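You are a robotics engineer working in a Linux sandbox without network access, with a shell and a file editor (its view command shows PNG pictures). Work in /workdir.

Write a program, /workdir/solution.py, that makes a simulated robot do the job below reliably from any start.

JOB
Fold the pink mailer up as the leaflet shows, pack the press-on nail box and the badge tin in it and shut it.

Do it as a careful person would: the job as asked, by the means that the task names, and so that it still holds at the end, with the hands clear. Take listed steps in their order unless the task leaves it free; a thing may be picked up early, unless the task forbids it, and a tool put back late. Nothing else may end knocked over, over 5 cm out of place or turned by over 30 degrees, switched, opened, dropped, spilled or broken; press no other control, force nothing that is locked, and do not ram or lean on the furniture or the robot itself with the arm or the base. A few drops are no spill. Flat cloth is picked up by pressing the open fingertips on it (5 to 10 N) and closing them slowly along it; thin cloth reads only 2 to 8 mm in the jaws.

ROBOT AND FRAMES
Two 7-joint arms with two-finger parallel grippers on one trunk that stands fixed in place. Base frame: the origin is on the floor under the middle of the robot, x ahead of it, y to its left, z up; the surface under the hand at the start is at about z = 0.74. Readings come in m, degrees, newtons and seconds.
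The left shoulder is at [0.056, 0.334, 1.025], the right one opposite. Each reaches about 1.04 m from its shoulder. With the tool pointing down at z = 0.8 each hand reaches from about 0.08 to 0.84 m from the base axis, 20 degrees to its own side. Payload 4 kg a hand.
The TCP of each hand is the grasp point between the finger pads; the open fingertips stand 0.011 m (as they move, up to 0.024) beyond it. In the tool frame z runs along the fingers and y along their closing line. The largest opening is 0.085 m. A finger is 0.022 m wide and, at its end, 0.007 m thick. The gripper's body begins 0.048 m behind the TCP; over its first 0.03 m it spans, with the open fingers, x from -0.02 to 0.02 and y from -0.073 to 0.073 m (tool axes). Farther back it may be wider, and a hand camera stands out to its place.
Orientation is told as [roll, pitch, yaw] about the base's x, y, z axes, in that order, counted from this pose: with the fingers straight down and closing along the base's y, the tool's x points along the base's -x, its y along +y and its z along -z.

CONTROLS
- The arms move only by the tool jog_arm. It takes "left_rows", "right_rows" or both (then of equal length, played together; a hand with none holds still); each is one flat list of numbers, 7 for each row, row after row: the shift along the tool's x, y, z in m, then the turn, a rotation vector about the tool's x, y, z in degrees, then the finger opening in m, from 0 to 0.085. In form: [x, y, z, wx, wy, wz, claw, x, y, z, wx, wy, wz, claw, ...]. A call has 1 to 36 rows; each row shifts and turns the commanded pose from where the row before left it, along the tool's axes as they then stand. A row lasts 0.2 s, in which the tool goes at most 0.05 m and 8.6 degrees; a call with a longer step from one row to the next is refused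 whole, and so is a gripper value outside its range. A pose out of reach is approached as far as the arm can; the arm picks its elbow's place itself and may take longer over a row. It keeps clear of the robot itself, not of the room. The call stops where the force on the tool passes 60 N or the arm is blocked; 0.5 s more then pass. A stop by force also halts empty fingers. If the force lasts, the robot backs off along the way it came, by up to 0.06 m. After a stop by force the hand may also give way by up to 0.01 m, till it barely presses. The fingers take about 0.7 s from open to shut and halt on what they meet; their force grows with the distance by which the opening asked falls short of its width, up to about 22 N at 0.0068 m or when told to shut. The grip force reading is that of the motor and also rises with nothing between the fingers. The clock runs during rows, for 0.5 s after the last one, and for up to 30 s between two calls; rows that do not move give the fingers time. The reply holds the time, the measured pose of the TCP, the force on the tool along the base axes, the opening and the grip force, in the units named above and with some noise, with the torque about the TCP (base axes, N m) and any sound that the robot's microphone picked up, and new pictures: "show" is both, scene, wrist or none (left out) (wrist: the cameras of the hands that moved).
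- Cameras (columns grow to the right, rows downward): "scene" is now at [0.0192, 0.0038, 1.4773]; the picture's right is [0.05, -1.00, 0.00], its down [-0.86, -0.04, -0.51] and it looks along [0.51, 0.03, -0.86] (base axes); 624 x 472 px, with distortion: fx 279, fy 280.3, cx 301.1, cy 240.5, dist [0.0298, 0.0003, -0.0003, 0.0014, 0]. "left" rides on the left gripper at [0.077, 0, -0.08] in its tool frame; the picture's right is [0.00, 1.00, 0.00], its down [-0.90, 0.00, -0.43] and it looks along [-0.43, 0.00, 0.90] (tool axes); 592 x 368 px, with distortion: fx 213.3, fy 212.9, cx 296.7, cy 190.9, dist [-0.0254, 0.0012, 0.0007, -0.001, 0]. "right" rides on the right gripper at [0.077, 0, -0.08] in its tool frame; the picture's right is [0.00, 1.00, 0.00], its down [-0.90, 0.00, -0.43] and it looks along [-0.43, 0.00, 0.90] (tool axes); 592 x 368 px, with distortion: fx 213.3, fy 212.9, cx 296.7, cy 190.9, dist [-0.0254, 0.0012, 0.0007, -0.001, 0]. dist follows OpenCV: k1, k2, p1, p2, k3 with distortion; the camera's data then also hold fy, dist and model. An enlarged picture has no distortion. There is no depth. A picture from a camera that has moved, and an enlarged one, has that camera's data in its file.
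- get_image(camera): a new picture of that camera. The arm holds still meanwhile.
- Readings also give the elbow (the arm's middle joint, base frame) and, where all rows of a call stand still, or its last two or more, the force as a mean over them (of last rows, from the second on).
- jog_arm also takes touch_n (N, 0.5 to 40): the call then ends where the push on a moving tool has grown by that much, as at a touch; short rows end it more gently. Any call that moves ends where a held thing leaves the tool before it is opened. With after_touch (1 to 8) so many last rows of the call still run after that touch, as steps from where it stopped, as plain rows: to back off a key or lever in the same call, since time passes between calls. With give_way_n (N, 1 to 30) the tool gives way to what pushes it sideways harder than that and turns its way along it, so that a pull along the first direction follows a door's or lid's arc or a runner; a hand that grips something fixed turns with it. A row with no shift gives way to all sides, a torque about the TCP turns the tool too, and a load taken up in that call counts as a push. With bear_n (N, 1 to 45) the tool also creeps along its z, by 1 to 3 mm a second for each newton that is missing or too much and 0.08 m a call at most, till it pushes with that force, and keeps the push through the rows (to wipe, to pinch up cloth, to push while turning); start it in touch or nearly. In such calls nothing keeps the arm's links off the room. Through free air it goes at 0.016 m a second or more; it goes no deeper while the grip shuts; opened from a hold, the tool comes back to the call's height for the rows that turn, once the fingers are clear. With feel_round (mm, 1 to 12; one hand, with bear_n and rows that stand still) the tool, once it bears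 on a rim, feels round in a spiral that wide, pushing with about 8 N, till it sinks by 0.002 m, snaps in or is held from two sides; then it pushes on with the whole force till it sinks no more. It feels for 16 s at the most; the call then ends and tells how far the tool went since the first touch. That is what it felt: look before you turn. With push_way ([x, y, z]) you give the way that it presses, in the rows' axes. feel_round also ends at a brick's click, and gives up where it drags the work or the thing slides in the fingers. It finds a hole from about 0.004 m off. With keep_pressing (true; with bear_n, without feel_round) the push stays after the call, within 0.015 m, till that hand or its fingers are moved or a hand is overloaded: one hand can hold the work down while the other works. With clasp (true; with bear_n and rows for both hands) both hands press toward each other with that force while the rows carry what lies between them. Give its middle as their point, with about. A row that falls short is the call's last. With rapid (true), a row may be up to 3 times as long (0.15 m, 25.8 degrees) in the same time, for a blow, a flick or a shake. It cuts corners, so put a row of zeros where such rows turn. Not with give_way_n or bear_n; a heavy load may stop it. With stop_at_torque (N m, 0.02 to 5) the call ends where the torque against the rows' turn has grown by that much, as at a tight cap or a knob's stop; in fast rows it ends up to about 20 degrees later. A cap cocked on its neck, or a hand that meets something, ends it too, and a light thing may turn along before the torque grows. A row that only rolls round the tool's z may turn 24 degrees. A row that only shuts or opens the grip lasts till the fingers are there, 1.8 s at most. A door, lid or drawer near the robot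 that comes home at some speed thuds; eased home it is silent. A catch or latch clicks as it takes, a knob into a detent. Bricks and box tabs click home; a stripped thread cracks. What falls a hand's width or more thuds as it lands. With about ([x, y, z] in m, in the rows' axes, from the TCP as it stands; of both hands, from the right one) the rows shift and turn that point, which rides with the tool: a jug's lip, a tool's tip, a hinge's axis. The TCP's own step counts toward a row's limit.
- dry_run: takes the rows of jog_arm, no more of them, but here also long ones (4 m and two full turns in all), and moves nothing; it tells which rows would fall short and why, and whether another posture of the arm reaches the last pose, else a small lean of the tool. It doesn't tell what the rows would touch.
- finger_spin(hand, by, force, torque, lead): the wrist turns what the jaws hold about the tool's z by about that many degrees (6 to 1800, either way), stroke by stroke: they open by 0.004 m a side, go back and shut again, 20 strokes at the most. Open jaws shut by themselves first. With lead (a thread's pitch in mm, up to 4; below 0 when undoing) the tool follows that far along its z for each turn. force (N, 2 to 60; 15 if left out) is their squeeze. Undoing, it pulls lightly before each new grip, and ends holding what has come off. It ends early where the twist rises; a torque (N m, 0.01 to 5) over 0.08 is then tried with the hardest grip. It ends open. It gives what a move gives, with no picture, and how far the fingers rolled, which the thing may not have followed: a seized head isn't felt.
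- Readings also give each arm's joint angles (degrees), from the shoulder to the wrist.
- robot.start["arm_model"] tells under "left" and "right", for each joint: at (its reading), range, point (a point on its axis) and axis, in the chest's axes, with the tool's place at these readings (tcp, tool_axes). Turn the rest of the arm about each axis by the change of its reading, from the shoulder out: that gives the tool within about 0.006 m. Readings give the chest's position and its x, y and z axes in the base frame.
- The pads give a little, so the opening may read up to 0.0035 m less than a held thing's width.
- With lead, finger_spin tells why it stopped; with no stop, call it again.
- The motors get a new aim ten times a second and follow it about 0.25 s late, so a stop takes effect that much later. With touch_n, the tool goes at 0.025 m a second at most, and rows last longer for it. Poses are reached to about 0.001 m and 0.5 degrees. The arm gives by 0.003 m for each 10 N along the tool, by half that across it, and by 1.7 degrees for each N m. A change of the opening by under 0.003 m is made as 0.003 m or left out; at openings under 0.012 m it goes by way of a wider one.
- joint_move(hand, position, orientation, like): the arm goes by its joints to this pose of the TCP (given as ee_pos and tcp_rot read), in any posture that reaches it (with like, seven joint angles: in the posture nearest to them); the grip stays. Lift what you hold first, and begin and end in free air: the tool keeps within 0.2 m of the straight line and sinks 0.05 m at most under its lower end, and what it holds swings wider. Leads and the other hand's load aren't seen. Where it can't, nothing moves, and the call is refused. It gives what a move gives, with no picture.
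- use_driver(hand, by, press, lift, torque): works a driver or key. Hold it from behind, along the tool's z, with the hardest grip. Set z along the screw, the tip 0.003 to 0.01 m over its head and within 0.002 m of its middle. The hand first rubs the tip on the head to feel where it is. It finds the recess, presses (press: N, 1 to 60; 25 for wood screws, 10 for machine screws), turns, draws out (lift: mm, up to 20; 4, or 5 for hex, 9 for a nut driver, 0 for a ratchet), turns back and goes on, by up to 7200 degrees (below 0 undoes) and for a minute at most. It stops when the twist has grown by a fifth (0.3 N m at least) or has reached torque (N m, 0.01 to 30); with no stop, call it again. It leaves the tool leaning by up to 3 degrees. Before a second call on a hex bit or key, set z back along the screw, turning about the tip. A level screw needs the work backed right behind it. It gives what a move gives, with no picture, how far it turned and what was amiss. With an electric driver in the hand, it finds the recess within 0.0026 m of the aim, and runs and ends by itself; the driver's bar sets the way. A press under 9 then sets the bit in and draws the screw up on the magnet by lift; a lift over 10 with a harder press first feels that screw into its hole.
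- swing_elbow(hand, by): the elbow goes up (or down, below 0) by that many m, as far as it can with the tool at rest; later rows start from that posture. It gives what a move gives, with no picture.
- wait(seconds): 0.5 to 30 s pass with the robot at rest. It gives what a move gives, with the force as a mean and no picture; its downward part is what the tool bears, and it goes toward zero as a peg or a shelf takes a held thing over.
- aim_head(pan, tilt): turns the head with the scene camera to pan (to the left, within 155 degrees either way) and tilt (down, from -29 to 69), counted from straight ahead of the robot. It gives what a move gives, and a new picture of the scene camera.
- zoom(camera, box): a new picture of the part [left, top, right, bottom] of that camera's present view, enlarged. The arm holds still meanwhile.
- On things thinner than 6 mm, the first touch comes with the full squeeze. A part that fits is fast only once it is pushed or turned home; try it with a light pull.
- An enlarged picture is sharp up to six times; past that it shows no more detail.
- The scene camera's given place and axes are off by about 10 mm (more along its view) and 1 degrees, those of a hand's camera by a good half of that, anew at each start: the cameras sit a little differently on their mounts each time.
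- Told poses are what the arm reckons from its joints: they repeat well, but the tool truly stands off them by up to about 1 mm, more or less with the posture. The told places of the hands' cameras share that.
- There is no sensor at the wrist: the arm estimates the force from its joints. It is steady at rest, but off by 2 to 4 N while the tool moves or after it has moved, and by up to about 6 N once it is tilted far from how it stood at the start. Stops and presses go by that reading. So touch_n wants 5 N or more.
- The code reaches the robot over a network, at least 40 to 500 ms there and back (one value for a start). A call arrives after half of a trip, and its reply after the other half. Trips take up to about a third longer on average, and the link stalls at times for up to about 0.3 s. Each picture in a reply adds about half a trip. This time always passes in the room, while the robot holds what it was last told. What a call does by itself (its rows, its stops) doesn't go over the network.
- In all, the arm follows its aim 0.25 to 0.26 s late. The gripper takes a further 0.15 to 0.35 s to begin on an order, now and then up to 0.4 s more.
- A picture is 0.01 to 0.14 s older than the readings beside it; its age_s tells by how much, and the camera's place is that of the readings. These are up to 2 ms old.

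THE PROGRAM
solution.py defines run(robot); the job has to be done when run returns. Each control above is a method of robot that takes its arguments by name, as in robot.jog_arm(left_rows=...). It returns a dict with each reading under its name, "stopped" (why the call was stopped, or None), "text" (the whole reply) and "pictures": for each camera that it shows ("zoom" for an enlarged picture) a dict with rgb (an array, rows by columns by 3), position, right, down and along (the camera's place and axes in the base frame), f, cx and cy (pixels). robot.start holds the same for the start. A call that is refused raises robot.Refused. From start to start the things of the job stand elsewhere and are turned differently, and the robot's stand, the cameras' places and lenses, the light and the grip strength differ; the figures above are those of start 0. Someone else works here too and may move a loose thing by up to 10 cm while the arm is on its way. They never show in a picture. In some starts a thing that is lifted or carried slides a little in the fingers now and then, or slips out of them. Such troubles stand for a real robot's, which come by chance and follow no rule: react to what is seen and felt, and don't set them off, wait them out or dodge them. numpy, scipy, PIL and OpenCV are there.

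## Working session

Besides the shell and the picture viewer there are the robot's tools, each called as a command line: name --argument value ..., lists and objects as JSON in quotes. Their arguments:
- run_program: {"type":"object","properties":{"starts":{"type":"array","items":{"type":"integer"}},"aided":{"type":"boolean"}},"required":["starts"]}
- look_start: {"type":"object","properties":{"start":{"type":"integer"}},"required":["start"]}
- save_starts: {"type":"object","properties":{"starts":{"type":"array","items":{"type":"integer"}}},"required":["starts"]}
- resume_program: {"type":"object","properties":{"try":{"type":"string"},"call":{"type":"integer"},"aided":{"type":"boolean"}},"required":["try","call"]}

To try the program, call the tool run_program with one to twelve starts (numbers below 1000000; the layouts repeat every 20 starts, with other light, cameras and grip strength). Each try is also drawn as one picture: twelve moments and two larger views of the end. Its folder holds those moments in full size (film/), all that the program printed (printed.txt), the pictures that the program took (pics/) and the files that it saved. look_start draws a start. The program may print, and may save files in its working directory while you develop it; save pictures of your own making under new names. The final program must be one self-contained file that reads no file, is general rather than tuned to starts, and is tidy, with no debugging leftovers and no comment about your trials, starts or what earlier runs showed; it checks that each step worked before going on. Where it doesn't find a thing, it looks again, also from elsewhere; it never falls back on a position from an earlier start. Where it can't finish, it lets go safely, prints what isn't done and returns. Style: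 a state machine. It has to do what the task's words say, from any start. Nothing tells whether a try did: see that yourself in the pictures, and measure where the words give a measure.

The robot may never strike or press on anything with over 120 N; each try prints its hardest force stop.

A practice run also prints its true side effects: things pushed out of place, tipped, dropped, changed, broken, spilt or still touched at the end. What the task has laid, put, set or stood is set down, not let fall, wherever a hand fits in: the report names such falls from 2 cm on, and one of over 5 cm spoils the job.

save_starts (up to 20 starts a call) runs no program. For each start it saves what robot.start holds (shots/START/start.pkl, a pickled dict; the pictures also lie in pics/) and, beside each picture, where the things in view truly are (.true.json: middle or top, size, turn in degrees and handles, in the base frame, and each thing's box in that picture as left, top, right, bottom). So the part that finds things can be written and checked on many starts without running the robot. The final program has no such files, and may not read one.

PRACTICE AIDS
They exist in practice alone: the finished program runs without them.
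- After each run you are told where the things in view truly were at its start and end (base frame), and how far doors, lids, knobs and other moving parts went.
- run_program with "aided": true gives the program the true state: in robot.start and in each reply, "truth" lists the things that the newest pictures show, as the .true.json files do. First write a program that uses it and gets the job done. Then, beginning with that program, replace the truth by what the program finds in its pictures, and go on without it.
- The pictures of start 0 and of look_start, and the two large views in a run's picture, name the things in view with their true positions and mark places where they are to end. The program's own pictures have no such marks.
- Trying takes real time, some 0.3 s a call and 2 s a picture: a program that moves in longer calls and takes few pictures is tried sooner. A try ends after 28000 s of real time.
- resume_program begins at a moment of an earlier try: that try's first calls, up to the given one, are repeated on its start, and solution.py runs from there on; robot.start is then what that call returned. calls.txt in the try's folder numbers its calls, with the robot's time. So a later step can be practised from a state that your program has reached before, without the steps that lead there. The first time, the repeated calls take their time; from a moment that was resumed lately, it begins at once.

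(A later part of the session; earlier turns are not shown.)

run_program --starts '[100,101,102,104,105,106,108,109,113,115,116,117]' --aided true

```text
start 100: the program ran to its end; ended at 809 s after 369 calls; force stops 0; side effects: none; picture: runs/046_start100/film.png
truly, at the start (base frame, m): pink mailer middle [0.474, 0.161, 0.741], turned -84.0 degrees; press-on nail box middle [0.604, 0.382, 0.749], turned 23.0 degrees; pink mailer inside top [0.478, 0.162, 0.743], turned -84.0 degrees; badge tin middle [0.543, -0.21, 0.749], turned -105.0 degrees; pink mailer left inner wall middle [0.453, 0.347, 0.741], turned to -0.0 degrees (shut 90.0, open 0.0); pink mailer left wall top middle [0.457, 0.315, 0.741], turned to -0.0 degrees (shut 90.0, open 0.0); pink mailer left back ear middle [0.54, 0.282, 0.741], turned to 0.0 degrees (shut 90.0, open 0.0); pink mailer left outer wall middle [0.46, 0.283, 0.741], turned to -0.0 degrees (shut 90.0, open 0.0); pink mailer right inner wall middle [0.494, -0.024, 0.741], turned to -0.0 degrees (shut 90.0, open 0.0); pink mailer left lid wing middle [0.621, 0.281, 0.741], turned to 0.0 degrees (shut 90.0, open 0.0); pink mailer left front ear middle [0.383, 0.265, 0.741], turned to -0.0 degrees (shut 90.0, open 0.0); pink mailer right wall top middle [0.491, 0.007, 0.741], turned to -0.0 degrees (shut 90.0, open 0.0); pink mailer right outer wall middle [0.487, 0.04, 0.741], turned to -0.0 degrees (shut 90.0, open 0.0); pink mailer right front ear middle [0.407, 0.041, 0.741], turned to -0.0 degrees (shut 90.0, open 0.0); pink mailer back wall middle [0.554, 0.17, 0.741], turned to -0.0 degrees (shut 90.0, open 0.0); pink mailer lid middle [0.632, 0.179, 0.741], turned to -0.0 degrees (shut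 90.0, open 0.0)
truly, at the end (base frame, m): pink mailer middle [0.427, 0.0, 0.741], turned -91.0 degrees; press-on nail box middle [0.431, 0.037, 0.752], turned -1.0 degrees; pink mailer right wall top middle [0.426, -0.09, 0.8], turned to 80.7 degrees (shut 90.0, open 0.0); pink mailer left wall top middle [0.429, 0.09, 0.8], turned to 81.2 degrees (shut 90.0, open 0.0); pink mailer right outer wall middle [0.426, -0.094, 0.771], turned to 89.6 degrees (shut 90.0, open 0.0); pink mailer left outer wall middle [0.429, 0.093, 0.771], turned to 89.6 degrees (shut 90.0, open 0.0); pink mailer left front ear middle [0.4, 0.091, 0.769], turned to 89.4 degrees (shut 90.0, open 0.0); pink mailer right front ear middle [0.396, -0.09, 0.769], turned to 89.4 degrees (shut 90.0, open 0.0); pink mailer right inner wall middle [0.426, -0.087, 0.772], turned to 98.5 degrees (shut 90.0, open 0.0); pink mailer left inner wall middle [0.429, 0.086, 0.772], turned to 98.0 degrees (shut 90.0, open 0.0); pink mailer right lid wing middle [0.427, -0.08, 0.776], turned to 96.8 degrees (shut 90.0, open 0.0); pink mailer left lid wing middle [0.43, 0.079, 0.776], turned to 96.9 degrees (shut 90.0, open 0.0)
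truly, parts that move: pink mailer left inner wall turns from 90 (shut) to 0 (open) degrees: -0 at the start, -0 to 108.4 on the way, 98 at the end; pink mailer left wall top turns from 90 (shut) to 0 (open) degrees: -0 at the start, -0 to 94.8 on the way, 81.2 at the end; pink mailer left back ear turns from 90 (shut) to 0 (open) degrees: 0 at the start, -23.3 to 155.1 on the way, 89.5 at the end; pink mailer left outer wall turns from 90 (shut) to 0 (open) degrees: -0 at the start, -0 to 90.5 on the way, 89.6 at the end; pink mailer right inner wall turns from 90 (shut) to 0 (open) degrees: -0 at the start, -0 to 108.7 on the way, 98.5 at the end; pink mailer left lid wing turns from 90 (shut) to 0 (open) degrees: 0 at the start, -0.6 to 166.7 on the way, 96.9 at the end; pink mailer left front ear turns from 90 (shut) to 0 (open) degrees: -0 at the start, -33.7 to 153 on the way, 89.4 at the end; pink mailer right wall top turns from 90 (shut) to 0 (open) degrees: -0 at the start, -0 to 99 on the way, 80.7 at the end
The mailer is folded, packed and shut.

start 101: the program ran to its end; ended at 718 s after 362 calls; force stops 0; side effects: none; picture: runs/046_start101/film.png
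truly, at the start (base frame, m): pink mailer middle [0.39, -0.058, 0.741], turned -79.0 degrees; press-on nail box middle [0.489, 0.329, 0.749], turned -100.0 degrees; pink mailer inside top [0.393, -0.057, 0.743], turned -79.0 degrees; badge tin middle [0.468, -0.342, 0.749], turned -52.0 degrees; pink mailer right inner wall middle [0.424, -0.241, 0.741], turned to -0.0 degrees (shut 90.0, open 0.0); pink mailer right wall top middle [0.418, -0.21, 0.741], turned to -0.0 degrees (shut 90.0, open 0.0); pink mailer right back ear middle [0.488, -0.154, 0.741], turned to 0.0 degrees (shut 90.0, open 0.0); pink mailer right outer wall middle [0.412, -0.179, 0.741], turned to -0.0 degrees (shut 90.0, open 0.0); pink mailer right lid wing middle [0.566, -0.13, 0.741], turned to 0.0 degrees (shut 90.0, open 0.0); pink mailer left back ear middle [0.446, 0.067, 0.741], turned to 0.0 degrees (shut 90.0, open 0.0); pink mailer left wall top middle [0.361, 0.094, 0.741], turned to -0.0 degrees (shut 90.0, open 0.0); pink mailer left lid wing middle [0.527, 0.073, 0.741], turned to 0.0 degrees (shut 90.0, open 0.0); pink mailer left outer wall middle [0.367, 0.062, 0.741], turned to -0.0 degrees (shut 90.0, open 0.0); pink mailer left inner wall middle [0.355, 0.125, 0.741], turned to -0.0 degrees (shut 90.0, open 0.0); pink mailer right front ear middle [0.333, -0.183, 0.741], turned to -0.0 degrees (shut 90.0, open 0.0); pink mailer back wall middle [0.469, -0.043, 0.741], turned to -0.0 degrees (shut 90.0, open 0.0)
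truly, at the end (base frame, m): pink mailer middle [0.424, 0.0, 0.741], turned -89.0 degrees; press-on nail box middle [0.427, 0.038, 0.752], turned -179.0 degrees; pink mailer left wall top middle [0.421, 0.09, 0.8], turned to 81.4 degrees (shut 90.0, open 0.0); pink mailer right wall top middle [0.426, -0.09, 0.8], turned to 81.4 degrees (shut 90.0, open 0.0); pink mailer left outer wall middle [0.421, 0.093, 0.771], turned to 89.6 degrees (shut 90.0, open 0.0); pink mailer right outer wall middle [0.426, -0.094, 0.771], turned to 89.6 degrees (shut 90.0, open 0.0); pink mailer right front ear middle [0.396, -0.091, 0.769], turned to 89.4 degrees (shut 90.0, open 0.0); pink mailer left front ear middle [0.392, 0.089, 0.769], turned to 89.4 degrees (shut 90.0, open 0.0); pink mailer left inner wall middle [0.422, 0.086, 0.772], turned to 97.8 degrees (shut 90.0, open 0.0); pink mailer right inner wall middle [0.426, -0.087, 0.772], turned to 97.8 degrees (shut 90.0, open 0.0); pink mailer left lid wing middle [0.423, 0.079, 0.776], turned to 96.6 degrees (shut 90.0, open 0.0); pink mailer right lid wing middle [0.426, -0.08, 0.776], turned to 96.7 degrees (shut 90.0, open 0.0)
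truly, parts that move: pink mailer right inner wall turns from 90 (shut) to 0 (open) degrees: -0 at the start, -0 to 109 on the way, 97.8 at the end; pink mailer right wall top turns from 90 (shut) to 0 (open) degrees: -0 at the start, -0 to 99.2 on the way, 81.4 at the end; pink mailer right back ear turns from 90 (shut) to 0 (open) degrees: 0 at the start, -24.2 to 155.5 on the way, 89.5 at the end; pink mailer right outer wall turns from 90 (shut) to 0 (open) degrees: -0 at the start, -0 to 90.6 on the way, 89.6 at the end; pink mailer right lid wing turns from 90 (shut) to 0 (open) degrees: 0 at the start, -0.6 to 167.1 on the way, 96.7 at the end; pink mailer left back ear turns from 90 (shut) to 0 (open) degrees: 0 at the start, -24.2 to 153.3 on the way, 89.5 at the end; pink mailer left wall top turns from 90 (shut) to 0 (open) degrees: -0 at the start, -0 to 95.1 on the way, 81.4 at the end; pink mailer left lid wing turns from 90 (shut) to 0 (open) degrees: 0 at the start, -0.3 to 165.8 on the way, 96.6 at the end
The mailer is folded, packed and shut.

start 102: the program ran to its end; ended at 753 s after 375 calls; force stops 0; side effects: none; picture: runs/046_start102/film.png
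truly, at the start (base frame, m): pink mailer middle [0.445, -0.069, 0.741], turned -101.0 degrees; press-on nail box middle [0.49, 0.276, 0.749], turned 7.0 degrees; pink mailer inside top [0.449, -0.07, 0.743], turned -101.0 degrees; badge tin middle [0.501, -0.319, 0.749], turned -73.0 degrees; pink mailer right back ear middle [0.502, -0.194, 0.741], turned to 0.0 degrees (shut 90.0, open 0.0); pink mailer right inner wall middle [0.41, -0.252, 0.741], turned to -0.0 degrees (shut 90.0, open 0.0); pink mailer right wall top middle [0.416, -0.221, 0.741], turned to -0.0 degrees (shut 90.0, open 0.0); pink mailer left inner wall middle [0.48, 0.114, 0.741], turned to -0.0 degrees (shut 90.0, open 0.0); pink mailer right lid wing middle [0.583, -0.2, 0.741], turned to 0.0 degrees (shut 90.0, open 0.0); pink mailer right outer wall middle [0.422, -0.189, 0.741], turned to -0.0 degrees (shut 90.0, open 0.0); pink mailer left wall top middle [0.474, 0.083, 0.741], turned to -0.0 degrees (shut 90.0, open 0.0); pink mailer left outer wall middle [0.468, 0.051, 0.741], turned to -0.0 degrees (shut 90.0, open 0.0); pink mailer left back ear middle [0.544, 0.027, 0.741], turned to 0.0 degrees (shut 90.0, open 0.0); pink mailer left front ear middle [0.388, 0.056, 0.741], turned to -0.0 degrees (shut 90.0, open 0.0); pink mailer right front ear middle [0.346, -0.165, 0.741], turned to -0.0 degrees (shut 90.0, open 0.0); pink mailer back wall middle [0.524, -0.084, 0.741], turned to -0.0 degrees (shut 90.0, open 0.0)
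truly, at the end (base frame, m): pink mailer middle [0.422, 0.001, 0.741], turned -87.0 degrees; press-on nail box middle [0.424, 0.039, 0.752], turned 3.0 degrees; pink mailer left wall top middle [0.417, 0.091, 0.8], turned to 79.8 degrees (shut 90.0, open 0.0); pink mailer right wall top middle [0.427, -0.089, 0.8], turned to 81.2 degrees (shut 90.0, open 0.0); pink mailer left outer wall middle [0.417, 0.095, 0.771], turned to 89.6 degrees (shut 90.0, open 0.0); pink mailer left front ear middle [0.388, 0.089, 0.769], turned to 89.5 degrees (shut 90.0, open 0.0); pink mailer right front ear middle [0.398, -0.09, 0.769], turned to 89.4 degrees (shut 90.0, open 0.0); pink mailer right outer wall middle [0.427, -0.092, 0.771], turned to 89.6 degrees (shut 90.0, open 0.0); pink mailer left inner wall middle [0.417, 0.087, 0.773], turned to 99.4 degrees (shut 90.0, open 0.0); pink mailer right inner wall middle [0.427, -0.085, 0.772], turned to 98.0 degrees (shut 90.0, open 0.0); pink mailer left lid wing middle [0.419, 0.081, 0.776], turned to 96.8 degrees (shut 90.0, open 0.0); pink mailer right lid wing middle [0.428, -0.078, 0.776], turned to 96.4 degrees (shut 90.0, open 0.0)
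truly, parts that move: pink mailer right back ear turns from 90 (shut) to 0 (open) degrees: 0 at the start, -25.8 to 152.2 on the way, 89.5 at the end; pink mailer right inner wall turns from 90 (shut) to 0 (open) degrees: -0 at the start, -0 to 109.4 on the way, 98 at the end; pink mailer right wall top turns from 90 (shut) to 0 (open) degrees: -0 at the start, -0 to 99 on the way, 81.2 at the end; pink mailer left inner wall turns from 90 (shut) to 0 (open) degrees: -0 at the start, -0 to 110 on the way, 99.4 at the end; pink mailer right lid wing turns from 90 (shut) to 0 (open) degrees: 0 at the start, -0.1 to 165.4 on the way, 96.4 at the end; pink mailer right outer wall turns from 90 (shut) to 0 (open) degrees: -0 at the start, -0 to 90.6 on the way, 89.6 at the end; pink mailer left wall top turns from 90 (shut) to 0 (open) degrees: -0 at the start, -0 to 95.9 on the way, 79.8 at the end; pink mailer left outer wall turns from 90 (shut) to 0 (open) degrees: -0 at the start, -0 to 90.5 on the way, 89.6 at the end
The mailer is folded, packed and shut.

start 104: the program ran to its end; ended at 771 s after 370 calls; force stops 0; side effects: none; picture: runs/046_start104/film.png
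truly, at the start (base frame, m): pink mailer middle [0.399, 0.094, 0.741], turned -70.0 degrees; press-on nail box middle [0.492, 0.37, 0.749], turned 130.0 degrees; pink mailer inside top [0.403, 0.096, 0.743], turned -70.0 degrees; badge tin middle [0.458, -0.2, 0.749], turned -54.0 degrees; pink mailer right inner wall middle [0.463, -0.08, 0.741], turned to -0.0 degrees (shut 90.0, open 0.0); pink mailer right wall top middle [0.452, -0.051, 0.741], turned to -0.0 degrees (shut 90.0, open 0.0); pink mailer right outer wall middle [0.441, -0.021, 0.741], turned to -0.0 degrees (shut 90.0, open 0.0); pink mailer right back ear middle [0.512, 0.016, 0.741], turned to 0.0 degrees (shut 90.0, open 0.0); pink mailer left lid wing middle [0.513, 0.246, 0.741], turned to 0.0 degrees (shut 90.0, open 0.0); pink mailer right front ear middle [0.364, -0.038, 0.741], turned to -0.0 degrees (shut 90.0, open 0.0); pink mailer right lid wing middle [0.585, 0.053, 0.741], turned to 0.0 degrees (shut 90.0, open 0.0); pink mailer left back ear middle [0.435, 0.227, 0.741], turned to 0.0 degrees (shut 90.0, open 0.0); leaflet middle [0.767, 0.082, 0.873], turned -85.0 degrees; pink mailer left inner wall middle [0.335, 0.269, 0.741], turned to -0.0 degrees (shut 90.0, open 0.0); pink mailer left wall top middle [0.346, 0.24, 0.741], turned to -0.0 degrees (shut 90.0, open 0.0); pink mailer back wall middle [0.475, 0.122, 0.741], turned to -0.0 degrees (shut 90.0, open 0.0)
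truly, at the end (base frame, m): pink mailer middle [0.419, -0.002, 0.741], turned -92.0 degrees; press-on nail box middle [0.424, 0.035, 0.752], turned -2.0 degrees; pink mailer right wall top middle [0.417, -0.092, 0.8], turned to 80.9 degrees (shut 90.0, open 0.0); pink mailer left wall top middle [0.422, 0.088, 0.8], turned to 80.6 degrees (shut 90.0, open 0.0); pink mailer right outer wall middle [0.417, -0.095, 0.771], turned to 89.6 degrees (shut 90.0, open 0.0); pink mailer right front ear middle [0.387, -0.091, 0.769], turned to 89.4 degrees (shut 90.0, open 0.0); pink mailer left outer wall middle [0.422, 0.092, 0.771], turned to 89.6 degrees (shut 90.0, open 0.0); pink mailer left front ear middle [0.393, 0.089, 0.769], turned to 89.4 degrees (shut 90.0, open 0.0); pink mailer right inner wall middle [0.417, -0.088, 0.772], turned to 98.3 degrees (shut 90.0, open 0.0); pink mailer right lid wing middle [0.418, -0.083, 0.776], turned to 93.2 degrees (shut 90.0, open 0.0); pink mailer left inner wall middle [0.422, 0.084, 0.772], turned to 98.6 degrees (shut 90.0, open 0.0); pink mailer left lid wing middle [0.423, 0.078, 0.776], turned to 95.7 degrees (shut 90.0, open 0.0)
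truly, parts that move: pink mailer right inner wall turns from 90 (shut) to 0 (open) degrees: -0 at the start, -0 to 109.2 on the way, 98.3 at the end; pink mailer right wall top turns from 90 (shut) to 0 (open) degrees: -0 at the start, -0 to 99.1 on the way, 80.9 at the end; pink mailer right outer wall turns from 90 (shut) to 0 (open) degrees: -0 at the start, -0 to 90.5 on the way, 89.6 at the end; pink mailer right back ear turns from 90 (shut) to 0 (open) degrees: 0 at the start, -26.8 to 147.2 on the way, 89.5 at the end; pink mailer left lid wing turns from 90 (shut) to 0 (open) degrees: 0 at the start, -1.2 to 164.7 on the way, 95.7 at the end; pink mailer right front ear turns from 90 (shut) to 0 (open) degrees: -0 at the start, -27.9 to 156.7 on the way, 89.4 at the end; pink mailer right lid wing turns from 90 (shut) to 0 (open) degrees: 0 at the start, 0 to 161.3 on the way, 93.2 at the end; pink mailer left back ear turns from 90 (shut) to 0 (open) degrees: 0 at the start, -26.8 to 153.1 on the way, 89.5 at the end
The mailer is folded, packed and shut.

start 105: the program ran to its end; ended at 948 s after 416 calls; force stops 0; side effects: none; picture: runs/046_start105/film.png
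truly, at the start (base frame, m): pink mailer middle [0.51, 0.091, 0.741], turned -51.0 degrees; press-on nail box middle [0.605, 0.386, 0.749], turned -176.0 degrees; pink mailer inside top [0.514, 0.094, 0.743], turned -51.0 degrees; badge tin middle [0.529, -0.209, 0.749], turned -109.0 degrees; pink mailer left lid wing middle [0.569, 0.272, 0.741], turned to 0.0 degrees (shut 90.0, open 0.0); pink mailer left back ear middle [0.501, 0.228, 0.741], turned to 0.0 degrees (shut 90.0, open 0.0); pink mailer right front ear middle [0.52, -0.046, 0.741], turned to -0.0 degrees (shut 90.0, open 0.0); pink mailer left inner wall middle [0.393, 0.236, 0.741], turned to -0.0 degrees (shut 90.0, open 0.0); pink mailer right inner wall middle [0.628, -0.053, 0.741], turned to -0.0 degrees (shut 90.0, open 0.0); pink mailer left wall top middle [0.413, 0.211, 0.741], turned to -0.0 degrees (shut 90.0, open 0.0); pink mailer right wall top middle [0.608, -0.029, 0.741], turned to -0.0 degrees (shut 90.0, open 0.0); pink mailer left outer wall middle [0.433, 0.186, 0.741], turned to -0.0 degrees (shut 90.0, open 0.0); pink mailer right outer wall middle [0.588, -0.004, 0.741], turned to -0.0 degrees (shut 90.0, open 0.0); pink mailer lid middle [0.634, 0.192, 0.741], turned to -0.0 degrees (shut 90.0, open 0.0); pink mailer tuck flap middle [0.692, 0.24, 0.741], turned to -0.0 degrees (shut 90.0, open 0.0); pink mailer back wall middle [0.573, 0.142, 0.741], turned to -0.0 degrees (shut 90.0, open 0.0)
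truly, at the end (base frame, m): pink mailer middle [0.425, -0.001, 0.741], turned -89.0 degrees; press-on nail box middle [0.427, 0.037, 0.752], turned -179.0 degrees; pink mailer left wall top middle [0.423, 0.089, 0.8], turned to 81.4 degrees (shut 90.0, open 0.0); pink mailer right wall top middle [0.426, -0.091, 0.8], turned to 80.5 degrees (shut 90.0, open 0.0); pink mailer left outer wall middle [0.423, 0.093, 0.771], turned to 89.6 degrees (shut 90.0, open 0.0); pink mailer right outer wall middle [0.426, -0.094, 0.771], turned to 89.6 degrees (shut 90.0, open 0.0); pink mailer right front ear middle [0.397, -0.091, 0.769], turned to 89.4 degrees (shut 90.0, open 0.0); pink mailer left front ear middle [0.393, 0.089, 0.769], turned to 89.4 degrees (shut 90.0, open 0.0); pink mailer left inner wall middle [0.423, 0.086, 0.772], turned to 97.8 degrees (shut 90.0, open 0.0); pink mailer right inner wall middle [0.426, -0.087, 0.772], turned to 98.7 degrees (shut 90.0, open 0.0); pink mailer left lid wing middle [0.424, 0.079, 0.776], turned to 96.8 degrees (shut 90.0, open 0.0); pink mailer right lid wing middle [0.427, -0.08, 0.776], turned to 96.7 degrees (shut 90.0, open 0.0)
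truly, parts that move: pink mailer left lid wing turns from 90 (shut) to 0 (open) degrees: 0 at the start, -1 to 166.8 on the way, 96.8 at the end; pink mailer left back ear turns from 90 (shut) to 0 (open) degrees: 0 at the start, -24.1 to 154.3 on the way, 89.5 at the end; pink mailer right front ear turns from 90 (shut) to 0 (open) degrees: -0 at the start, -27.9 to 155.3 on the way, 89.4 at the end; pink mailer left inner wall turns from 90 (shut) to 0 (open) degrees: -0 at the start, -0 to 109 on the way, 97.8 at the end; pink mailer right inner wall turns from 90 (shut) to 0 (open) degrees: -0 at the start, -0 to 110 on the way, 98.7 at the end; pink mailer left wall top turns from 90 (shut) to 0 (open) degrees: -0 at the start, -0 to 97.4 on the way, 81.4 at the end; pink mailer right wall top turns from 90 (shut) to 0 (open) degrees: -0 at the start, -0 to 99.1 on the way, 80.5 at the end; pink mailer left outer wall turns from 90 (shut) to 0 (open) degrees: -0 at the start, -0 to 90.5 on the way, 89.6 at the end
CHECK: the lid stands at only 79 degrees
The mailer is folded, packed and shut.

start 106: the program ran to its end; ended at 784 s after 350 calls; force stops 0; side effects: none; picture: runs/046_start106/film.png
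truly, at the start (base frame, m): pink mailer middle [0.483, -0.013, 0.741], turned -99.0 degrees; press-on nail box middle [0.534, 0.324, 0.749], turned -60.0 degrees; pink mailer inside top [0.487, -0.014, 0.743], turned -99.0 degrees; badge tin middle [0.558, -0.309, 0.749], turned -93.0 degrees; pink mailer right inner wall middle [0.454, -0.198, 0.741], turned to -0.0 degrees (shut 90.0, open 0.0); pink mailer right wall top middle [0.459, -0.166, 0.741], turned to -0.0 degrees (shut 90.0, open 0.0); pink mailer right back ear middle [0.544, -0.137, 0.741], turned to 0.0 degrees (shut 90.0, open 0.0); pink mailer right outer wall middle [0.464, -0.135, 0.741], turned to -0.0 degrees (shut 90.0, open 0.0); pink mailer right lid wing middle [0.625, -0.14, 0.741], turned to 0.0 degrees (shut 90.0, open 0.0); pink mailer right front ear middle [0.387, -0.112, 0.741], turned to -0.0 degrees (shut 90.0, open 0.0); pink mailer back wall middle [0.563, -0.026, 0.741], turned to -0.0 degrees (shut 90.0, open 0.0); pink mailer left front ear middle [0.422, 0.11, 0.741], turned to -0.0 degrees (shut 90.0, open 0.0); pink mailer lid middle [0.64, -0.038, 0.741], turned to -0.0 degrees (shut 90.0, open 0.0); pink mailer left wall top middle [0.507, 0.14, 0.741], turned to -0.0 degrees (shut 90.0, open 0.0); pink mailer left inner wall middle [0.512, 0.171, 0.741], turned to -0.0 degrees (shut 90.0, open 0.0); pink mailer left outer wall middle [0.502, 0.108, 0.741], turned to -0.0 degrees (shut 90.0, open 0.0)
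truly, at the end (base frame, m): pink mailer middle [0.421, 0.003, 0.741], turned -89.0 degrees; press-on nail box middle [0.424, 0.04, 0.752], turned -178.0 degrees; pink mailer left wall top middle [0.419, 0.093, 0.8], turned to 81.3 degrees (shut 90.0, open 0.0); pink mailer right wall top middle [0.423, -0.088, 0.8], turned to 80.9 degrees (shut 90.0, open 0.0); pink mailer left outer wall middle [0.419, 0.096, 0.771], turned to 89.6 degrees (shut 90.0, open 0.0); pink mailer left front ear middle [0.389, 0.092, 0.769], turned to 89.4 degrees (shut 90.0, open 0.0); pink mailer right outer wall middle [0.423, -0.091, 0.771], turned to 89.6 degrees (shut 90.0, open 0.0); pink mailer left inner wall middle [0.419, 0.089, 0.772], turned to 97.9 degrees (shut 90.0, open 0.0); pink mailer right front ear middle [0.394, -0.088, 0.769], turned to 89.4 degrees (shut 90.0, open 0.0); pink mailer left lid wing middle [0.42, 0.082, 0.776], turned to 96.0 degrees (shut 90.0, open 0.0); pink mailer right inner wall middle [0.423, -0.084, 0.772], turned to 98.3 degrees (shut 90.0, open 0.0); pink mailer right lid wing middle [0.424, -0.077, 0.776], turned to 96.7 degrees (shut 90.0, open 0.0)
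truly, parts that move: pink mailer right inner wall turns from 90 (shut) to 0 (open) degrees: -0 at the start, -0 to 109.3 on the way, 98.3 at the end; pink mailer right wall top turns from 90 (shut) to 0 (open) degrees: -0 at the start, -0 to 99 on the way, 80.9 at the end; pink mailer right back ear turns from 90 (shut) to 0 (open) degrees: 0 at the start, -26 to 152.7 on the way, 89.5 at the end; pink mailer right outer wall turns from 90 (shut) to 0 (open) degrees: -0 at the start, -0 to 90.5 on the way, 89.6 at the end; pink mailer right lid wing turns from 90 (shut) to 0 (open) degrees: 0 at the start, -0.8 to 166.1 on the way, 96.7 at the end; pink mailer right front ear turns from 90 (shut) to 0 (open) degrees: -0 at the start, -27.9 to 153.1 on the way, 89.4 at the end; pink mailer back wall turns from 90 (shut) to 0 (open) degrees: -0 at the start, -0 to 147.4 on the way, 91.3 at the end; pink mailer left front ear turns from 90 (shut) to 0 (open) degrees: -0 at the start, -27.9 to 156.9 on the way, 89.4 at the end
The mailer is folded, packed and shut.

start 108: the program ran to its end; ended at 747 s after 374 calls; force stops 0; side effects: none; picture: runs/046_start108/film.png
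truly, at the start (base frame, m): pink mailer middle [0.43, 0.044, 0.741], turned -79.0 degrees; press-on nail box middle [0.503, 0.353, 0.749], turned 23.0 degrees; pink mailer inside top [0.434, 0.044, 0.743], turned -79.0 degrees; badge tin middle [0.524, -0.274, 0.749], turned -112.0 degrees; pink mailer left inner wall middle [0.396, 0.227, 0.741], turned to -0.0 degrees (shut 90.0, open 0.0); pink mailer left wall top middle [0.402, 0.196, 0.741], turned to -0.0 degrees (shut 90.0, open 0.0); pink mailer left back ear middle [0.488, 0.169, 0.741], turned to 0.0 degrees (shut 90.0, open 0.0); pink mailer left outer wall middle [0.408, 0.164, 0.741], turned to -0.0 degrees (shut 90.0, open 0.0); pink mailer left lid wing middle [0.569, 0.174, 0.741], turned to 0.0 degrees (shut 90.0, open 0.0); pink mailer right inner wall middle [0.464, -0.139, 0.741], turned to -0.0 degrees (shut 90.0, open 0.0); pink mailer left front ear middle [0.332, 0.14, 0.741], turned to -0.0 degrees (shut 90.0, open 0.0); pink mailer right wall top middle [0.459, -0.109, 0.741], turned to -0.0 degrees (shut 90.0, open 0.0); pink mailer right outer wall middle [0.453, -0.077, 0.741], turned to -0.0 degrees (shut 90.0, open 0.0); pink mailer right front ear middle [0.373, -0.081, 0.741], turned to -0.0 degrees (shut 90.0, open 0.0); pink mailer back wall middle [0.51, 0.058, 0.741], turned to -0.0 degrees (shut 90.0, open 0.0); pink mailer right back ear middle [0.529, -0.052, 0.741], turned to 0.0 degrees (shut 90.0, open 0.0)
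truly, at the end (base frame, m): pink mailer middle [0.424, 0.0, 0.741], turned -88.0 degrees; press-on nail box middle [0.426, 0.037, 0.752], turned 2.0 degrees; pink mailer left wall top middle [0.421, 0.09, 0.8], turned to 80.0 degrees (shut 90.0, open 0.0); pink mailer right wall top middle [0.428, -0.09, 0.8], turned to 80.4 degrees (shut 90.0, open 0.0); pink mailer left outer wall middle [0.421, 0.094, 0.771], turned to 89.6 degrees (shut 90.0, open 0.0); pink mailer right outer wall middle [0.428, -0.093, 0.771], turned to 89.6 degrees (shut 90.0, open 0.0); pink mailer left front ear middle [0.392, 0.089, 0.769], turned to 89.4 degrees (shut 90.0, open 0.0); pink mailer right front ear middle [0.399, -0.091, 0.769], turned to 89.4 degrees (shut 90.0, open 0.0); pink mailer left inner wall middle [0.421, 0.087, 0.773], turned to 99.2 degrees (shut 90.0, open 0.0); pink mailer right inner wall middle [0.428, -0.086, 0.772], turned to 98.8 degrees (shut 90.0, open 0.0); pink mailer left lid wing middle [0.422, 0.08, 0.776], turned to 96.4 degrees (shut 90.0, open 0.0); pink mailer right lid wing middle [0.428, -0.079, 0.776], turned to 96.6 degrees (shut 90.0, open 0.0)
truly, parts that move: pink mailer left inner wall turns from 90 (shut) to 0 (open) degrees: -0 at the start, -0 to 109 on the way, 99.2 at the end; pink mailer left wall top turns from 90 (shut) to 0 (open) degrees: -0 at the start, -0 to 95.2 on the way, 80 at the end; pink mailer left back ear turns from 90 (shut) to 0 (open) degrees: 0 at the start, -24.4 to 154.3 on the way, 89.5 at the end; pink mailer left outer wall turns from 90 (shut) to 0 (open) degrees: -0 at the start, -0 to 90.5 on the way, 89.6 at the end; pink mailer left lid wing turns from 90 (shut) to 0 (open) degrees: 0 at the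 start, 0 to 165.8 on the way, 96.4 at the end; pink mailer right inner wall turns from 90 (shut) to 0 (open) degrees: -0 at the start, -0 to 107.9 on the way, 98.8 at the end; pink mailer left front ear turns from 90 (shut) to 0 (open) degrees: -0 at the start, -27.9 to 154.7 on the way, 89.4 at the end; pink mailer right wall top turns from 90 (shut) to 0 (open) degrees: -0 at the start, -0 to 99.2 on the way, 80.4 at the end
The mailer is folded, packed and shut.

start 109: the program ran to its end; ended at 973 s after 440 calls; force stops 0; side effects: none; picture: runs/046_start109/film.png
truly, at the start (base frame, m): pink mailer middle [0.48, 0.105, 0.742], turned 35.0 degrees; press-on nail box middle [0.455, 0.484, 0.749], turned 141.0 degrees; pink mailer inside top [0.478, 0.108, 0.743], turned 35.0 degrees; badge tin middle [0.478, -0.195, 0.749], turned -109.0 degrees; pink mailer left front ear middle [0.433, -0.024, 0.742], turned to -0.0 degrees (shut 90.0, open 0.0); pink mailer front wall middle [0.526, 0.039, 0.742], turned to 0.0 degrees (shut 90.0, open 0.0); pink mailer left outer wall middle [0.38, 0.035, 0.742], turned to -0.0 degrees (shut 90.0, open 0.0); pink mailer right front ear middle [0.618, 0.104, 0.742], turned to -0.0 degrees (shut 90.0, open 0.0); pink mailer right lid wing middle [0.474, 0.295, 0.742], turned to -0.0 degrees (shut 90.0, open 0.0); pink mailer left wall top middle [0.353, 0.017, 0.742], turned to 0.0 degrees (shut 90.0, open 0.0); pink mailer left inner wall middle [0.327, -0.001, 0.742], turned to 0.0 degrees (shut 90.0, open 0.0); pink mailer right back ear middle [0.527, 0.234, 0.742], turned to -0.0 degrees (shut 90.0, open 0.0); pink mailer tuck flap middle [0.346, 0.298, 0.741], turned to 0.0 degrees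 (shut 90.0, open 0.0); pink mailer lid middle [0.389, 0.236, 0.742], turned to 0.0 degrees (shut 90.0, open 0.0); pink mailer right outer wall middle [0.581, 0.175, 0.742], turned to -0.0 degrees (shut 90.0, open 0.0); pink mailer left back ear middle [0.343, 0.106, 0.742], turned to 0.0 degrees (shut 90.0, open 0.0)
truly, at the end (base frame, m): pink mailer middle [0.426, -0.001, 0.741], turned -88.0 degrees; press-on nail box middle [0.43, 0.039, 0.752], turned 2.0 degrees; pink mailer right wall top middle [0.429, -0.091, 0.8], turned to 80.9 degrees (shut 90.0, open 0.0); pink mailer left wall top middle [0.424, 0.089, 0.8], turned to 81.0 degrees (shut 90.0, open 0.0); pink mailer right outer wall middle [0.429, -0.094, 0.771], turned to 89.6 degrees (shut 90.0, open 0.0); pink mailer left outer wall middle [0.423, 0.092, 0.771], turned to 89.6 degrees (shut 90.0, open 0.0); pink mailer right front ear middle [0.4, -0.092, 0.769], turned to 89.4 degrees (shut 90.0, open 0.0); pink mailer left front ear middle [0.394, 0.088, 0.769], turned to 89.4 degrees (shut 90.0, open 0.0); pink mailer right inner wall middle [0.429, -0.087, 0.772], turned to 98.3 degrees (shut 90.0, open 0.0); pink mailer left inner wall middle [0.424, 0.085, 0.772], turned to 98.2 degrees (shut 90.0, open 0.0); pink mailer right lid wing middle [0.43, -0.08, 0.776], turned to 97.9 degrees (shut 90.0, open 0.0); pink mailer left lid wing middle [0.425, 0.078, 0.776], turned to 97.6 degrees (shut 90.0, open 0.0)
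truly, parts that move: pink mailer left front ear turns from 90 (shut) to 0 (open) degrees: -0 at the start, -30.8 to 153.5 on the way, 89.4 at the end; pink mailer front wall turns from 90 (shut) to 0 (open) degrees: 0 at the start, 0 to 147.6 on the way, 89.2 at the end; pink mailer left outer wall turns from 90 (shut) to 0 (open) degrees: -0 at the start, -0 to 90.5 on the way, 89.6 at the end; pink mailer right front ear turns from 90 (shut) to 0 (open) degrees: -0 at the start, -30.8 to 154.1 on the way, 89.4 at the end; pink mailer right lid wing turns from 90 (shut) to 0 (open) degrees: -0 at the start, -0.9 to 168.1 on the way, 97.9 at the end; pink mailer left wall top turns from 90 (shut) to 0 (open) degrees: 0 at the start, 0 to 94.8 on the way, 81 at the end; pink mailer left inner wall turns from 90 (shut) to 0 (open) degrees: 0 at the start, 0 to 108.9 on the way, 98.2 at the end; pink mailer right back ear turns from 90 (shut) to 0 (open) degrees: -0 at the start, -22.5 to 158.8 on the way, 89.5 at the end
CHECK: it found no way there; nothing moved
The mailer is folded, packed and shut.

start 113: the program ran to its end; ended at 914 s after 395 calls; force stops 0; side effects: none; picture: runs/046_start113/film.png
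truly, at the start (base frame, m): pink mailer middle [0.451, -0.106, 0.741], turned -86.0 degrees; press-on nail box middle [0.494, 0.18, 0.749], turned 107.0 degrees; pink mailer inside top [0.455, -0.106, 0.743], turned -86.0 degrees; badge tin middle [0.533, -0.424, 0.749], turned -76.0 degrees; pink mailer left wall top middle [0.441, 0.048, 0.741], turned to -0.0 degrees (shut 90.0, open 0.0); pink mailer left outer wall middle [0.443, 0.016, 0.741], turned to -0.0 degrees (shut 90.0, open 0.0); pink mailer left inner wall middle [0.439, 0.08, 0.741], turned to -0.0 degrees (shut 90.0, open 0.0); pink mailer left back ear middle [0.523, 0.011, 0.741], turned to 0.0 degrees (shut 90.0, open 0.0); pink mailer left front ear middle [0.365, 0.001, 0.741], turned to -0.0 degrees (shut 90.0, open 0.0); pink mailer left lid wing middle [0.604, 0.007, 0.741], turned to 0.0 degrees (shut 90.0, open 0.0); pink mailer back wall middle [0.531, -0.101, 0.741], turned to -0.0 degrees (shut 90.0, open 0.0); pink mailer front wall middle [0.371, -0.111, 0.741], turned to 0.0 degrees (shut 90.0, open 0.0); pink mailer right inner wall middle [0.463, -0.292, 0.741], turned to -0.0 degrees (shut 90.0, open 0.0); pink mailer right wall top middle [0.461, -0.261, 0.741], turned to -0.0 degrees (shut 90.0, open 0.0); pink mailer lid middle [0.61, -0.096, 0.741], turned to -0.0 degrees (shut 90.0, open 0.0); pink mailer right outer wall middle [0.458, -0.228, 0.741], turned to -0.0 degrees (shut 90.0, open 0.0)
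truly, at the end (base frame, m): pink mailer middle [0.428, -0.001, 0.741], turned -90.0 degrees; press-on nail box middle [0.433, 0.037, 0.752], turned -1.0 degrees; pink mailer right wall top middle [0.427, -0.092, 0.8], turned to 81.0 degrees (shut 90.0, open 0.0); pink mailer left wall top middle [0.429, 0.089, 0.8], turned to 80.4 degrees (shut 90.0, open 0.0); pink mailer right outer wall middle [0.427, -0.095, 0.771], turned to 89.6 degrees (shut 90.0, open 0.0); pink mailer right front ear middle [0.398, -0.091, 0.769], turned to 89.4 degrees (shut 90.0, open 0.0); pink mailer left outer wall middle [0.429, 0.092, 0.771], turned to 89.6 degrees (shut 90.0, open 0.0); pink mailer left front ear middle [0.399, 0.089, 0.769], turned to 89.4 degrees (shut 90.0, open 0.0); pink mailer right inner wall middle [0.427, -0.088, 0.772], turned to 98.2 degrees (shut 90.0, open 0.0); pink mailer left inner wall middle [0.428, 0.085, 0.772], turned to 98.8 degrees (shut 90.0, open 0.0); pink mailer right lid wing middle [0.428, -0.08, 0.776], turned to 98.0 degrees (shut 90.0, open 0.0); pink mailer left lid wing middle [0.429, 0.077, 0.776], turned to 99.3 degrees (shut 90.0, open 0.0)
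truly, parts that move: pink mailer left wall top turns from 90 (shut) to 0 (open) degrees: -0 at the start, -0 to 95.3 on the way, 80.4 at the end; pink mailer left outer wall turns from 90 (shut) to 0 (open) degrees: -0 at the start, -0 to 90.5 on the way, 89.6 at the end; pink mailer left inner wall turns from 90 (shut) to 0 (open) degrees: -0 at the start, -0 to 109.7 on the way, 98.8 at the end; pink mailer left back ear turns from 90 (shut) to 0 (open) degrees: 0 at the start, -23.7 to 156.8 on the way, 89.5 at the end; pink mailer left front ear turns from 90 (shut) to 0 (open) degrees: -0 at the start, -36 to 153.8 on the way, 89.4 at the end; pink mailer left lid wing turns from 90 (shut) to 0 (open) degrees: 0 at the start, -1.3 to 168.3 on the way, 99.3 at the end; pink mailer back wall turns from 90 (shut) to 0 (open) degrees: -0 at the start, -0 to 146.4 on the way, 91.2 at the end; pink mailer front wall turns from 90 (shut) to 0 (open) degrees: 0 at the start, -0.3 to 148.9 on the way, 89.2 at the end
PACK: stopped in row 14 (left hand): the held thing left the tool; the commanded pose is now the measured one
The mailer is folded, packed and shut.

start 115: the program ran to its end; ended at 735 s after 382 calls; force stops 0; side effects: none; picture: runs/046_start115/film.png
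truly, at the start (base frame, m): pink mailer middle [0.475, 0.032, 0.741], turned -80.0 degrees; press-on nail box middle [0.577, 0.316, 0.749], turned -125.0 degrees; pink mailer inside top [0.479, 0.033, 0.743], turned -80.0 degrees; badge tin middle [0.549, -0.309, 0.749], turned -94.0 degrees; pink mailer right inner wall middle [0.508, -0.151, 0.741], turned to -0.0 degrees (shut 90.0, open 0.0); pink mailer right wall top middle [0.503, -0.12, 0.741], turned to -0.0 degrees (shut 90.0, open 0.0); pink mailer right outer wall middle [0.497, -0.088, 0.741], turned to -0.0 degrees (shut 90.0, open 0.0); pink mailer right front ear middle [0.418, -0.093, 0.741], turned to -0.0 degrees (shut 90.0, open 0.0); pink mailer right back ear middle [0.573, -0.064, 0.741], turned to 0.0 degrees (shut 90.0, open 0.0); pink mailer left outer wall middle [0.453, 0.153, 0.741], turned to -0.0 degrees (shut 90.0, open 0.0); pink mailer left wall top middle [0.448, 0.185, 0.741], turned to -0.0 degrees (shut 90.0, open 0.0); pink mailer left inner wall middle [0.442, 0.215, 0.741], turned to -0.0 degrees (shut 90.0, open 0.0); pink mailer left front ear middle [0.377, 0.129, 0.741], turned to -0.0 degrees (shut 90.0, open 0.0); pink mailer left back ear middle [0.533, 0.157, 0.741], turned to 0.0 degrees (shut 90.0, open 0.0); pink mailer right lid wing middle [0.651, -0.041, 0.741], turned to 0.0 degrees (shut 90.0, open 0.0); pink mailer front wall middle [0.396, 0.018, 0.741], turned to 0.0 degrees (shut 90.0, open 0.0)
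truly, at the end (base frame, m): pink mailer middle [0.424, 0.0, 0.741], turned -89.0 degrees; press-on nail box middle [0.427, 0.036, 0.752], turned -179.0 degrees; pink mailer right wall top middle [0.425, -0.09, 0.8], turned to 81.0 degrees (shut 90.0, open 0.0); pink mailer left wall top middle [0.423, 0.09, 0.8], turned to 80.0 degrees (shut 90.0, open 0.0); pink mailer right outer wall middle [0.425, -0.093, 0.771], turned to 89.6 degrees (shut 90.0, open 0.0); pink mailer left outer wall middle [0.423, 0.094, 0.771], turned to 89.6 degrees (shut 90.0, open 0.0); pink mailer right front ear middle [0.396, -0.09, 0.769], turned to 89.4 degrees (shut 90.0, open 0.0); pink mailer left front ear middle [0.393, 0.09, 0.769], turned to 89.4 degrees (shut 90.0, open 0.0); pink mailer right inner wall middle [0.425, -0.086, 0.772], turned to 98.2 degrees (shut 90.0, open 0.0); pink mailer left inner wall middle [0.423, 0.086, 0.773], turned to 99.2 degrees (shut 90.0, open 0.0); pink mailer right lid wing middle [0.426, -0.079, 0.776], turned to 96.8 degrees (shut 90.0, open 0.0); pink mailer left lid wing middle [0.424, 0.08, 0.776], turned to 96.9 degrees (shut 90.0, open 0.0)
truly, parts that move: pink mailer right inner wall turns from 90 (shut) to 0 (open) degrees: -0 at the start, -0 to 108.9 on the way, 98.2 at the end; pink mailer right wall top turns from 90 (shut) to 0 (open) degrees: -0 at the start, -0 to 99.1 on the way, 81 at the end; pink mailer right outer wall turns from 90 (shut) to 0 (open) degrees: -0 at the start, -0 to 90.5 on the way, 89.6 at the end; pink mailer right front ear turns from 90 (shut) to 0 (open) degrees: -0 at the start, -27.9 to 152.7 on the way, 89.4 at the end; pink mailer right back ear turns from 90 (shut) to 0 (open) degrees: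 0 at the start, -24.5 to 153.9 on the way, 89.5 at the end; pink mailer left outer wall turns from 90 (shut) to 0 (open) degrees: -0 at the start, -0 to 90.5 on the way, 89.6 at the end; pink mailer left wall top turns from 90 (shut) to 0 (open) degrees: -0 at the start, -0 to 97.6 on the way, 80 at the end; pink mailer left inner wall turns from 90 (shut) to 0 (open) degrees: -0 at the start, -0 to 108.6 on the way, 99.2 at the end
PACK: stopped in row 7 (left hand): the held thing left the tool; the commanded pose is now the measured one
The mailer is folded, packed and shut.

start 116: the program ran to its end; ended at 904 s after 425 calls; force stops 0; side effects: none; picture: runs/046_start116/film.png
truly, at the start (base frame, m): pink mailer middle [0.655, 0.044, 0.741], turned 108.0 degrees; press-on nail box middle [0.613, 0.365, 0.749], turned 149.0 degrees; pink mailer inside top [0.651, 0.042, 0.743], turned 108.0 degrees; badge tin middle [0.612, -0.295, 0.749], turned -59.0 degrees; pink mailer left lid wing middle [0.536, -0.105, 0.741], turned to 0.0 degrees (shut 90.0, open 0.0); pink mailer left back ear middle [0.615, -0.088, 0.741], turned to 0.0 degrees (shut 90.0, open 0.0); pink mailer lid middle [0.504, -0.007, 0.741], turned to -0.0 degrees (shut 90.0, open 0.0); pink mailer tuck flap middle [0.432, -0.031, 0.741], turned to -0.0 degrees (shut 90.0, open 0.0); pink mailer back wall middle [0.578, 0.018, 0.741], turned to -0.0 degrees (shut 90.0, open 0.0); pink mailer left outer wall middle [0.694, -0.073, 0.741], turned to -0.0 degrees (shut 90.0, open 0.0); pink mailer left wall top middle [0.704, -0.103, 0.741], turned to -0.0 degrees (shut 90.0, open 0.0); pink mailer left inner wall middle [0.714, -0.133, 0.741], turned to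 -0.0 degrees (shut 90.0, open 0.0); pink mailer right inner wall middle [0.596, 0.22, 0.741], turned to -0.0 degrees (shut 90.0, open 0.0); pink mailer right wall top middle [0.606, 0.191, 0.741], turned to -0.0 degrees (shut 90.0, open 0.0); pink mailer right back ear middle [0.544, 0.125, 0.741], turned to 0.0 degrees (shut 90.0, open 0.0); pink mailer right lid wing middle [0.471, 0.091, 0.741], turned to 0.0 degrees (shut 90.0, open 0.0)
truly, at the end (base frame, m): pink mailer middle [0.467, -0.001, 0.741], turned -92.0 degrees; press-on nail box middle [0.472, 0.037, 0.752], turned -2.0 degrees; pink mailer right wall top middle [0.465, -0.091, 0.8], turned to 80.9 degrees (shut 90.0, open 0.0); pink mailer left wall top middle [0.47, 0.089, 0.8], turned to 81.5 degrees (shut 90.0, open 0.0); pink mailer left front ear middle [0.441, 0.09, 0.769], turned to 89.4 degrees (shut 90.0, open 0.0); pink mailer right front ear middle [0.435, -0.09, 0.769], turned to 89.4 degrees (shut 90.0, open 0.0); pink mailer right outer wall middle [0.464, -0.094, 0.771], turned to 89.6 degrees (shut 90.0, open 0.0); pink mailer left outer wall middle [0.47, 0.093, 0.771], turned to 89.6 degrees (shut 90.0, open 0.0); pink mailer right inner wall middle [0.465, -0.087, 0.772], turned to 98.3 degrees (shut 90.0, open 0.0); pink mailer left inner wall middle [0.47, 0.086, 0.772], turned to 97.7 degrees (shut 90.0, open 0.0); pink mailer right lid wing middle [0.466, -0.08, 0.776], turned to 96.8 degrees (shut 90.0, open 0.0); pink mailer left lid wing middle [0.471, 0.079, 0.776], turned to 96.7 degrees (shut 90.0, open 0.0)
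truly, parts that move: pink mailer left lid wing turns from 90 (shut) to 0 (open) degrees: 0 at the start, -1.5 to 165.4 on the way, 96.7 at the end; pink mailer left back ear turns from 90 (shut) to 0 (open) degrees: 0 at the start, -24.5 to 155 on the way, 89.5 at the end; pink mailer lid turns from 90 (shut) to 0 (open) degrees: -0 at the start, -3.1 to 91.4 on the way, 91.4 at the end; pink mailer tuck flap turns from 90 (shut) to 0 (open) degrees: -0 at the start, -0 to 122.3 on the way, 88.1 at the end; pink mailer back wall turns from 90 (shut) to 0 (open) degrees: -0 at the start, -0 to 146.9 on the way, 91.2 at the end; pink mailer left outer wall turns from 90 (shut) to 0 (open) degrees: -0 at the start, -0 to 90.5 on the way, 89.6 at the end; pink mailer left wall top turns from 90 (shut) to 0 (open) degrees: -0 at the start, -0 to 97.2 on the way, 81.5 at the end; pink mailer left inner wall turns from 90 (shut) to 0 (open) degrees: -0 at the start, -0 to 109.7 on the way, 97.7 at the end
The mailer is folded, packed and shut.

start 117: the program ran to its end; ended at 748 s after 390 calls; force stops 0; side effects: none; picture: runs/046_start117/film.png
truly, at the start (base frame, m): pink mailer middle [0.493, -0.027, 0.741], turned -59.0 degrees; press-on nail box middle [0.524, 0.252, 0.749], turned 90.0 degrees; pink mailer inside top [0.496, -0.025, 0.743], turned -59.0 degrees; badge tin middle [0.56, -0.36, 0.749], turned -70.0 degrees; pink mailer left back ear middle [0.504, 0.11, 0.741], turned to 0.0 degrees (shut 90.0, open 0.0); pink mailer left lid wing middle [0.578, 0.143, 0.741], turned to 0.0 degrees (shut 90.0, open 0.0); pink mailer left wall top middle [0.414, 0.107, 0.741], turned to -0.0 degrees (shut 90.0, open 0.0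); pink mailer left outer wall middle [0.43, 0.079, 0.741], turned to -0.0 degrees (shut 90.0, open 0.0); pink mailer left inner wall middle [0.398, 0.134, 0.741], turned to -0.0 degrees (shut 90.0, open 0.0); pink mailer right front ear middle [0.482, -0.164, 0.741], turned to -0.0 degrees (shut 90.0, open 0.0); pink mailer back wall middle [0.562, 0.014, 0.741], turned to -0.0 degrees (shut 90.0, open 0.0); pink mailer lid middle [0.63, 0.054, 0.741], turned to -0.0 degrees (shut 90.0, open 0.0); pink mailer right inner wall middle [0.587, -0.187, 0.741], turned to -0.0 degrees (shut 90.0, open 0.0); pink mailer right wall top middle [0.571, -0.16, 0.741], turned to -0.0 degrees (shut 90.0, open 0.0); pink mailer right outer wall middle [0.555, -0.132, 0.741], turned to -0.0 degrees (shut 90.0, open 0.0); pink mailer tuck flap middle [0.695, 0.092, 0.741], turned to -0.0 degrees (shut 90.0, open 0.0)
truly, at the end (base frame, m): pink mailer middle [0.427, 0.0, 0.741], turned -89.0 degrees; press-on nail box middle [0.43, 0.036, 0.752], turned 0.0 degrees; pink mailer right wall top middle [0.428, -0.091, 0.8], turned to 81.1 degrees (shut 90.0, open 0.0); pink mailer left wall top middle [0.426, 0.09, 0.8], turned to 80.5 degrees (shut 90.0, open 0.0); pink mailer right outer wall middle [0.428, -0.094, 0.771], turned to 89.6 degrees (shut 90.0, open 0.0); pink mailer right front ear middle [0.398, -0.091, 0.769], turned to 89.4 degrees (shut 90.0, open 0.0); pink mailer left outer wall middle [0.426, 0.093, 0.771], turned to 89.6 degrees (shut 90.0, open 0.0); pink mailer left front ear middle [0.397, 0.09, 0.769], turned to 89.4 degrees (shut 90.0, open 0.0); pink mailer right inner wall middle [0.428, -0.087, 0.772], turned to 98.1 degrees (shut 90.0, open 0.0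); pink mailer left inner wall middle [0.426, 0.086, 0.772], turned to 98.7 degrees (shut 90.0, open 0.0); pink mailer right lid wing middle [0.429, -0.08, 0.776], turned to 96.7 degrees (shut 90.0, open 0.0); pink mailer left lid wing middle [0.427, 0.079, 0.776], turned to 96.8 degrees (shut 90.0, open 0.0)
truly, parts that move: pink mailer left back ear turns from 90 (shut) to 0 (open) degrees: 0 at the start, -22.5 to 154.7 on the way, 89.5 at the end; pink mailer left lid wing turns from 90 (shut) to 0 (open) degrees: 0 at the start, -0.1 to 165.3 on the way, 96.8 at the end; pink mailer left wall top turns from 90 (shut) to 0 (open) degrees: -0 at the start, -0 to 96 on the way, 80.5 at the end; pink mailer left outer wall turns from 90 (shut) to 0 (open) degrees: -0 at the start, -0 to 90.5 on the way, 89.6 at the end; pink mailer left inner wall turns from 90 (shut) to 0 (open) degrees: -0 at the start, -0 to 109 on the way, 98.7 at the end; pink mailer right front ear turns from 90 (shut) to 0 (open) degrees: -0 at the start, -27.9 to 152.2 on the way, 89.4 at the end; pink mailer back wall turns from 90 (shut) to 0 (open) degrees: -0 at the start, -0 to 146.1 on the way, 91.2 at the end; pink mailer lid turns from 90 (shut) to 0 (open) degrees: -0 at the start, -3.1 to 91.4 on the way, 91.4 at the end
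The mailer is folded, packed and shut.
```

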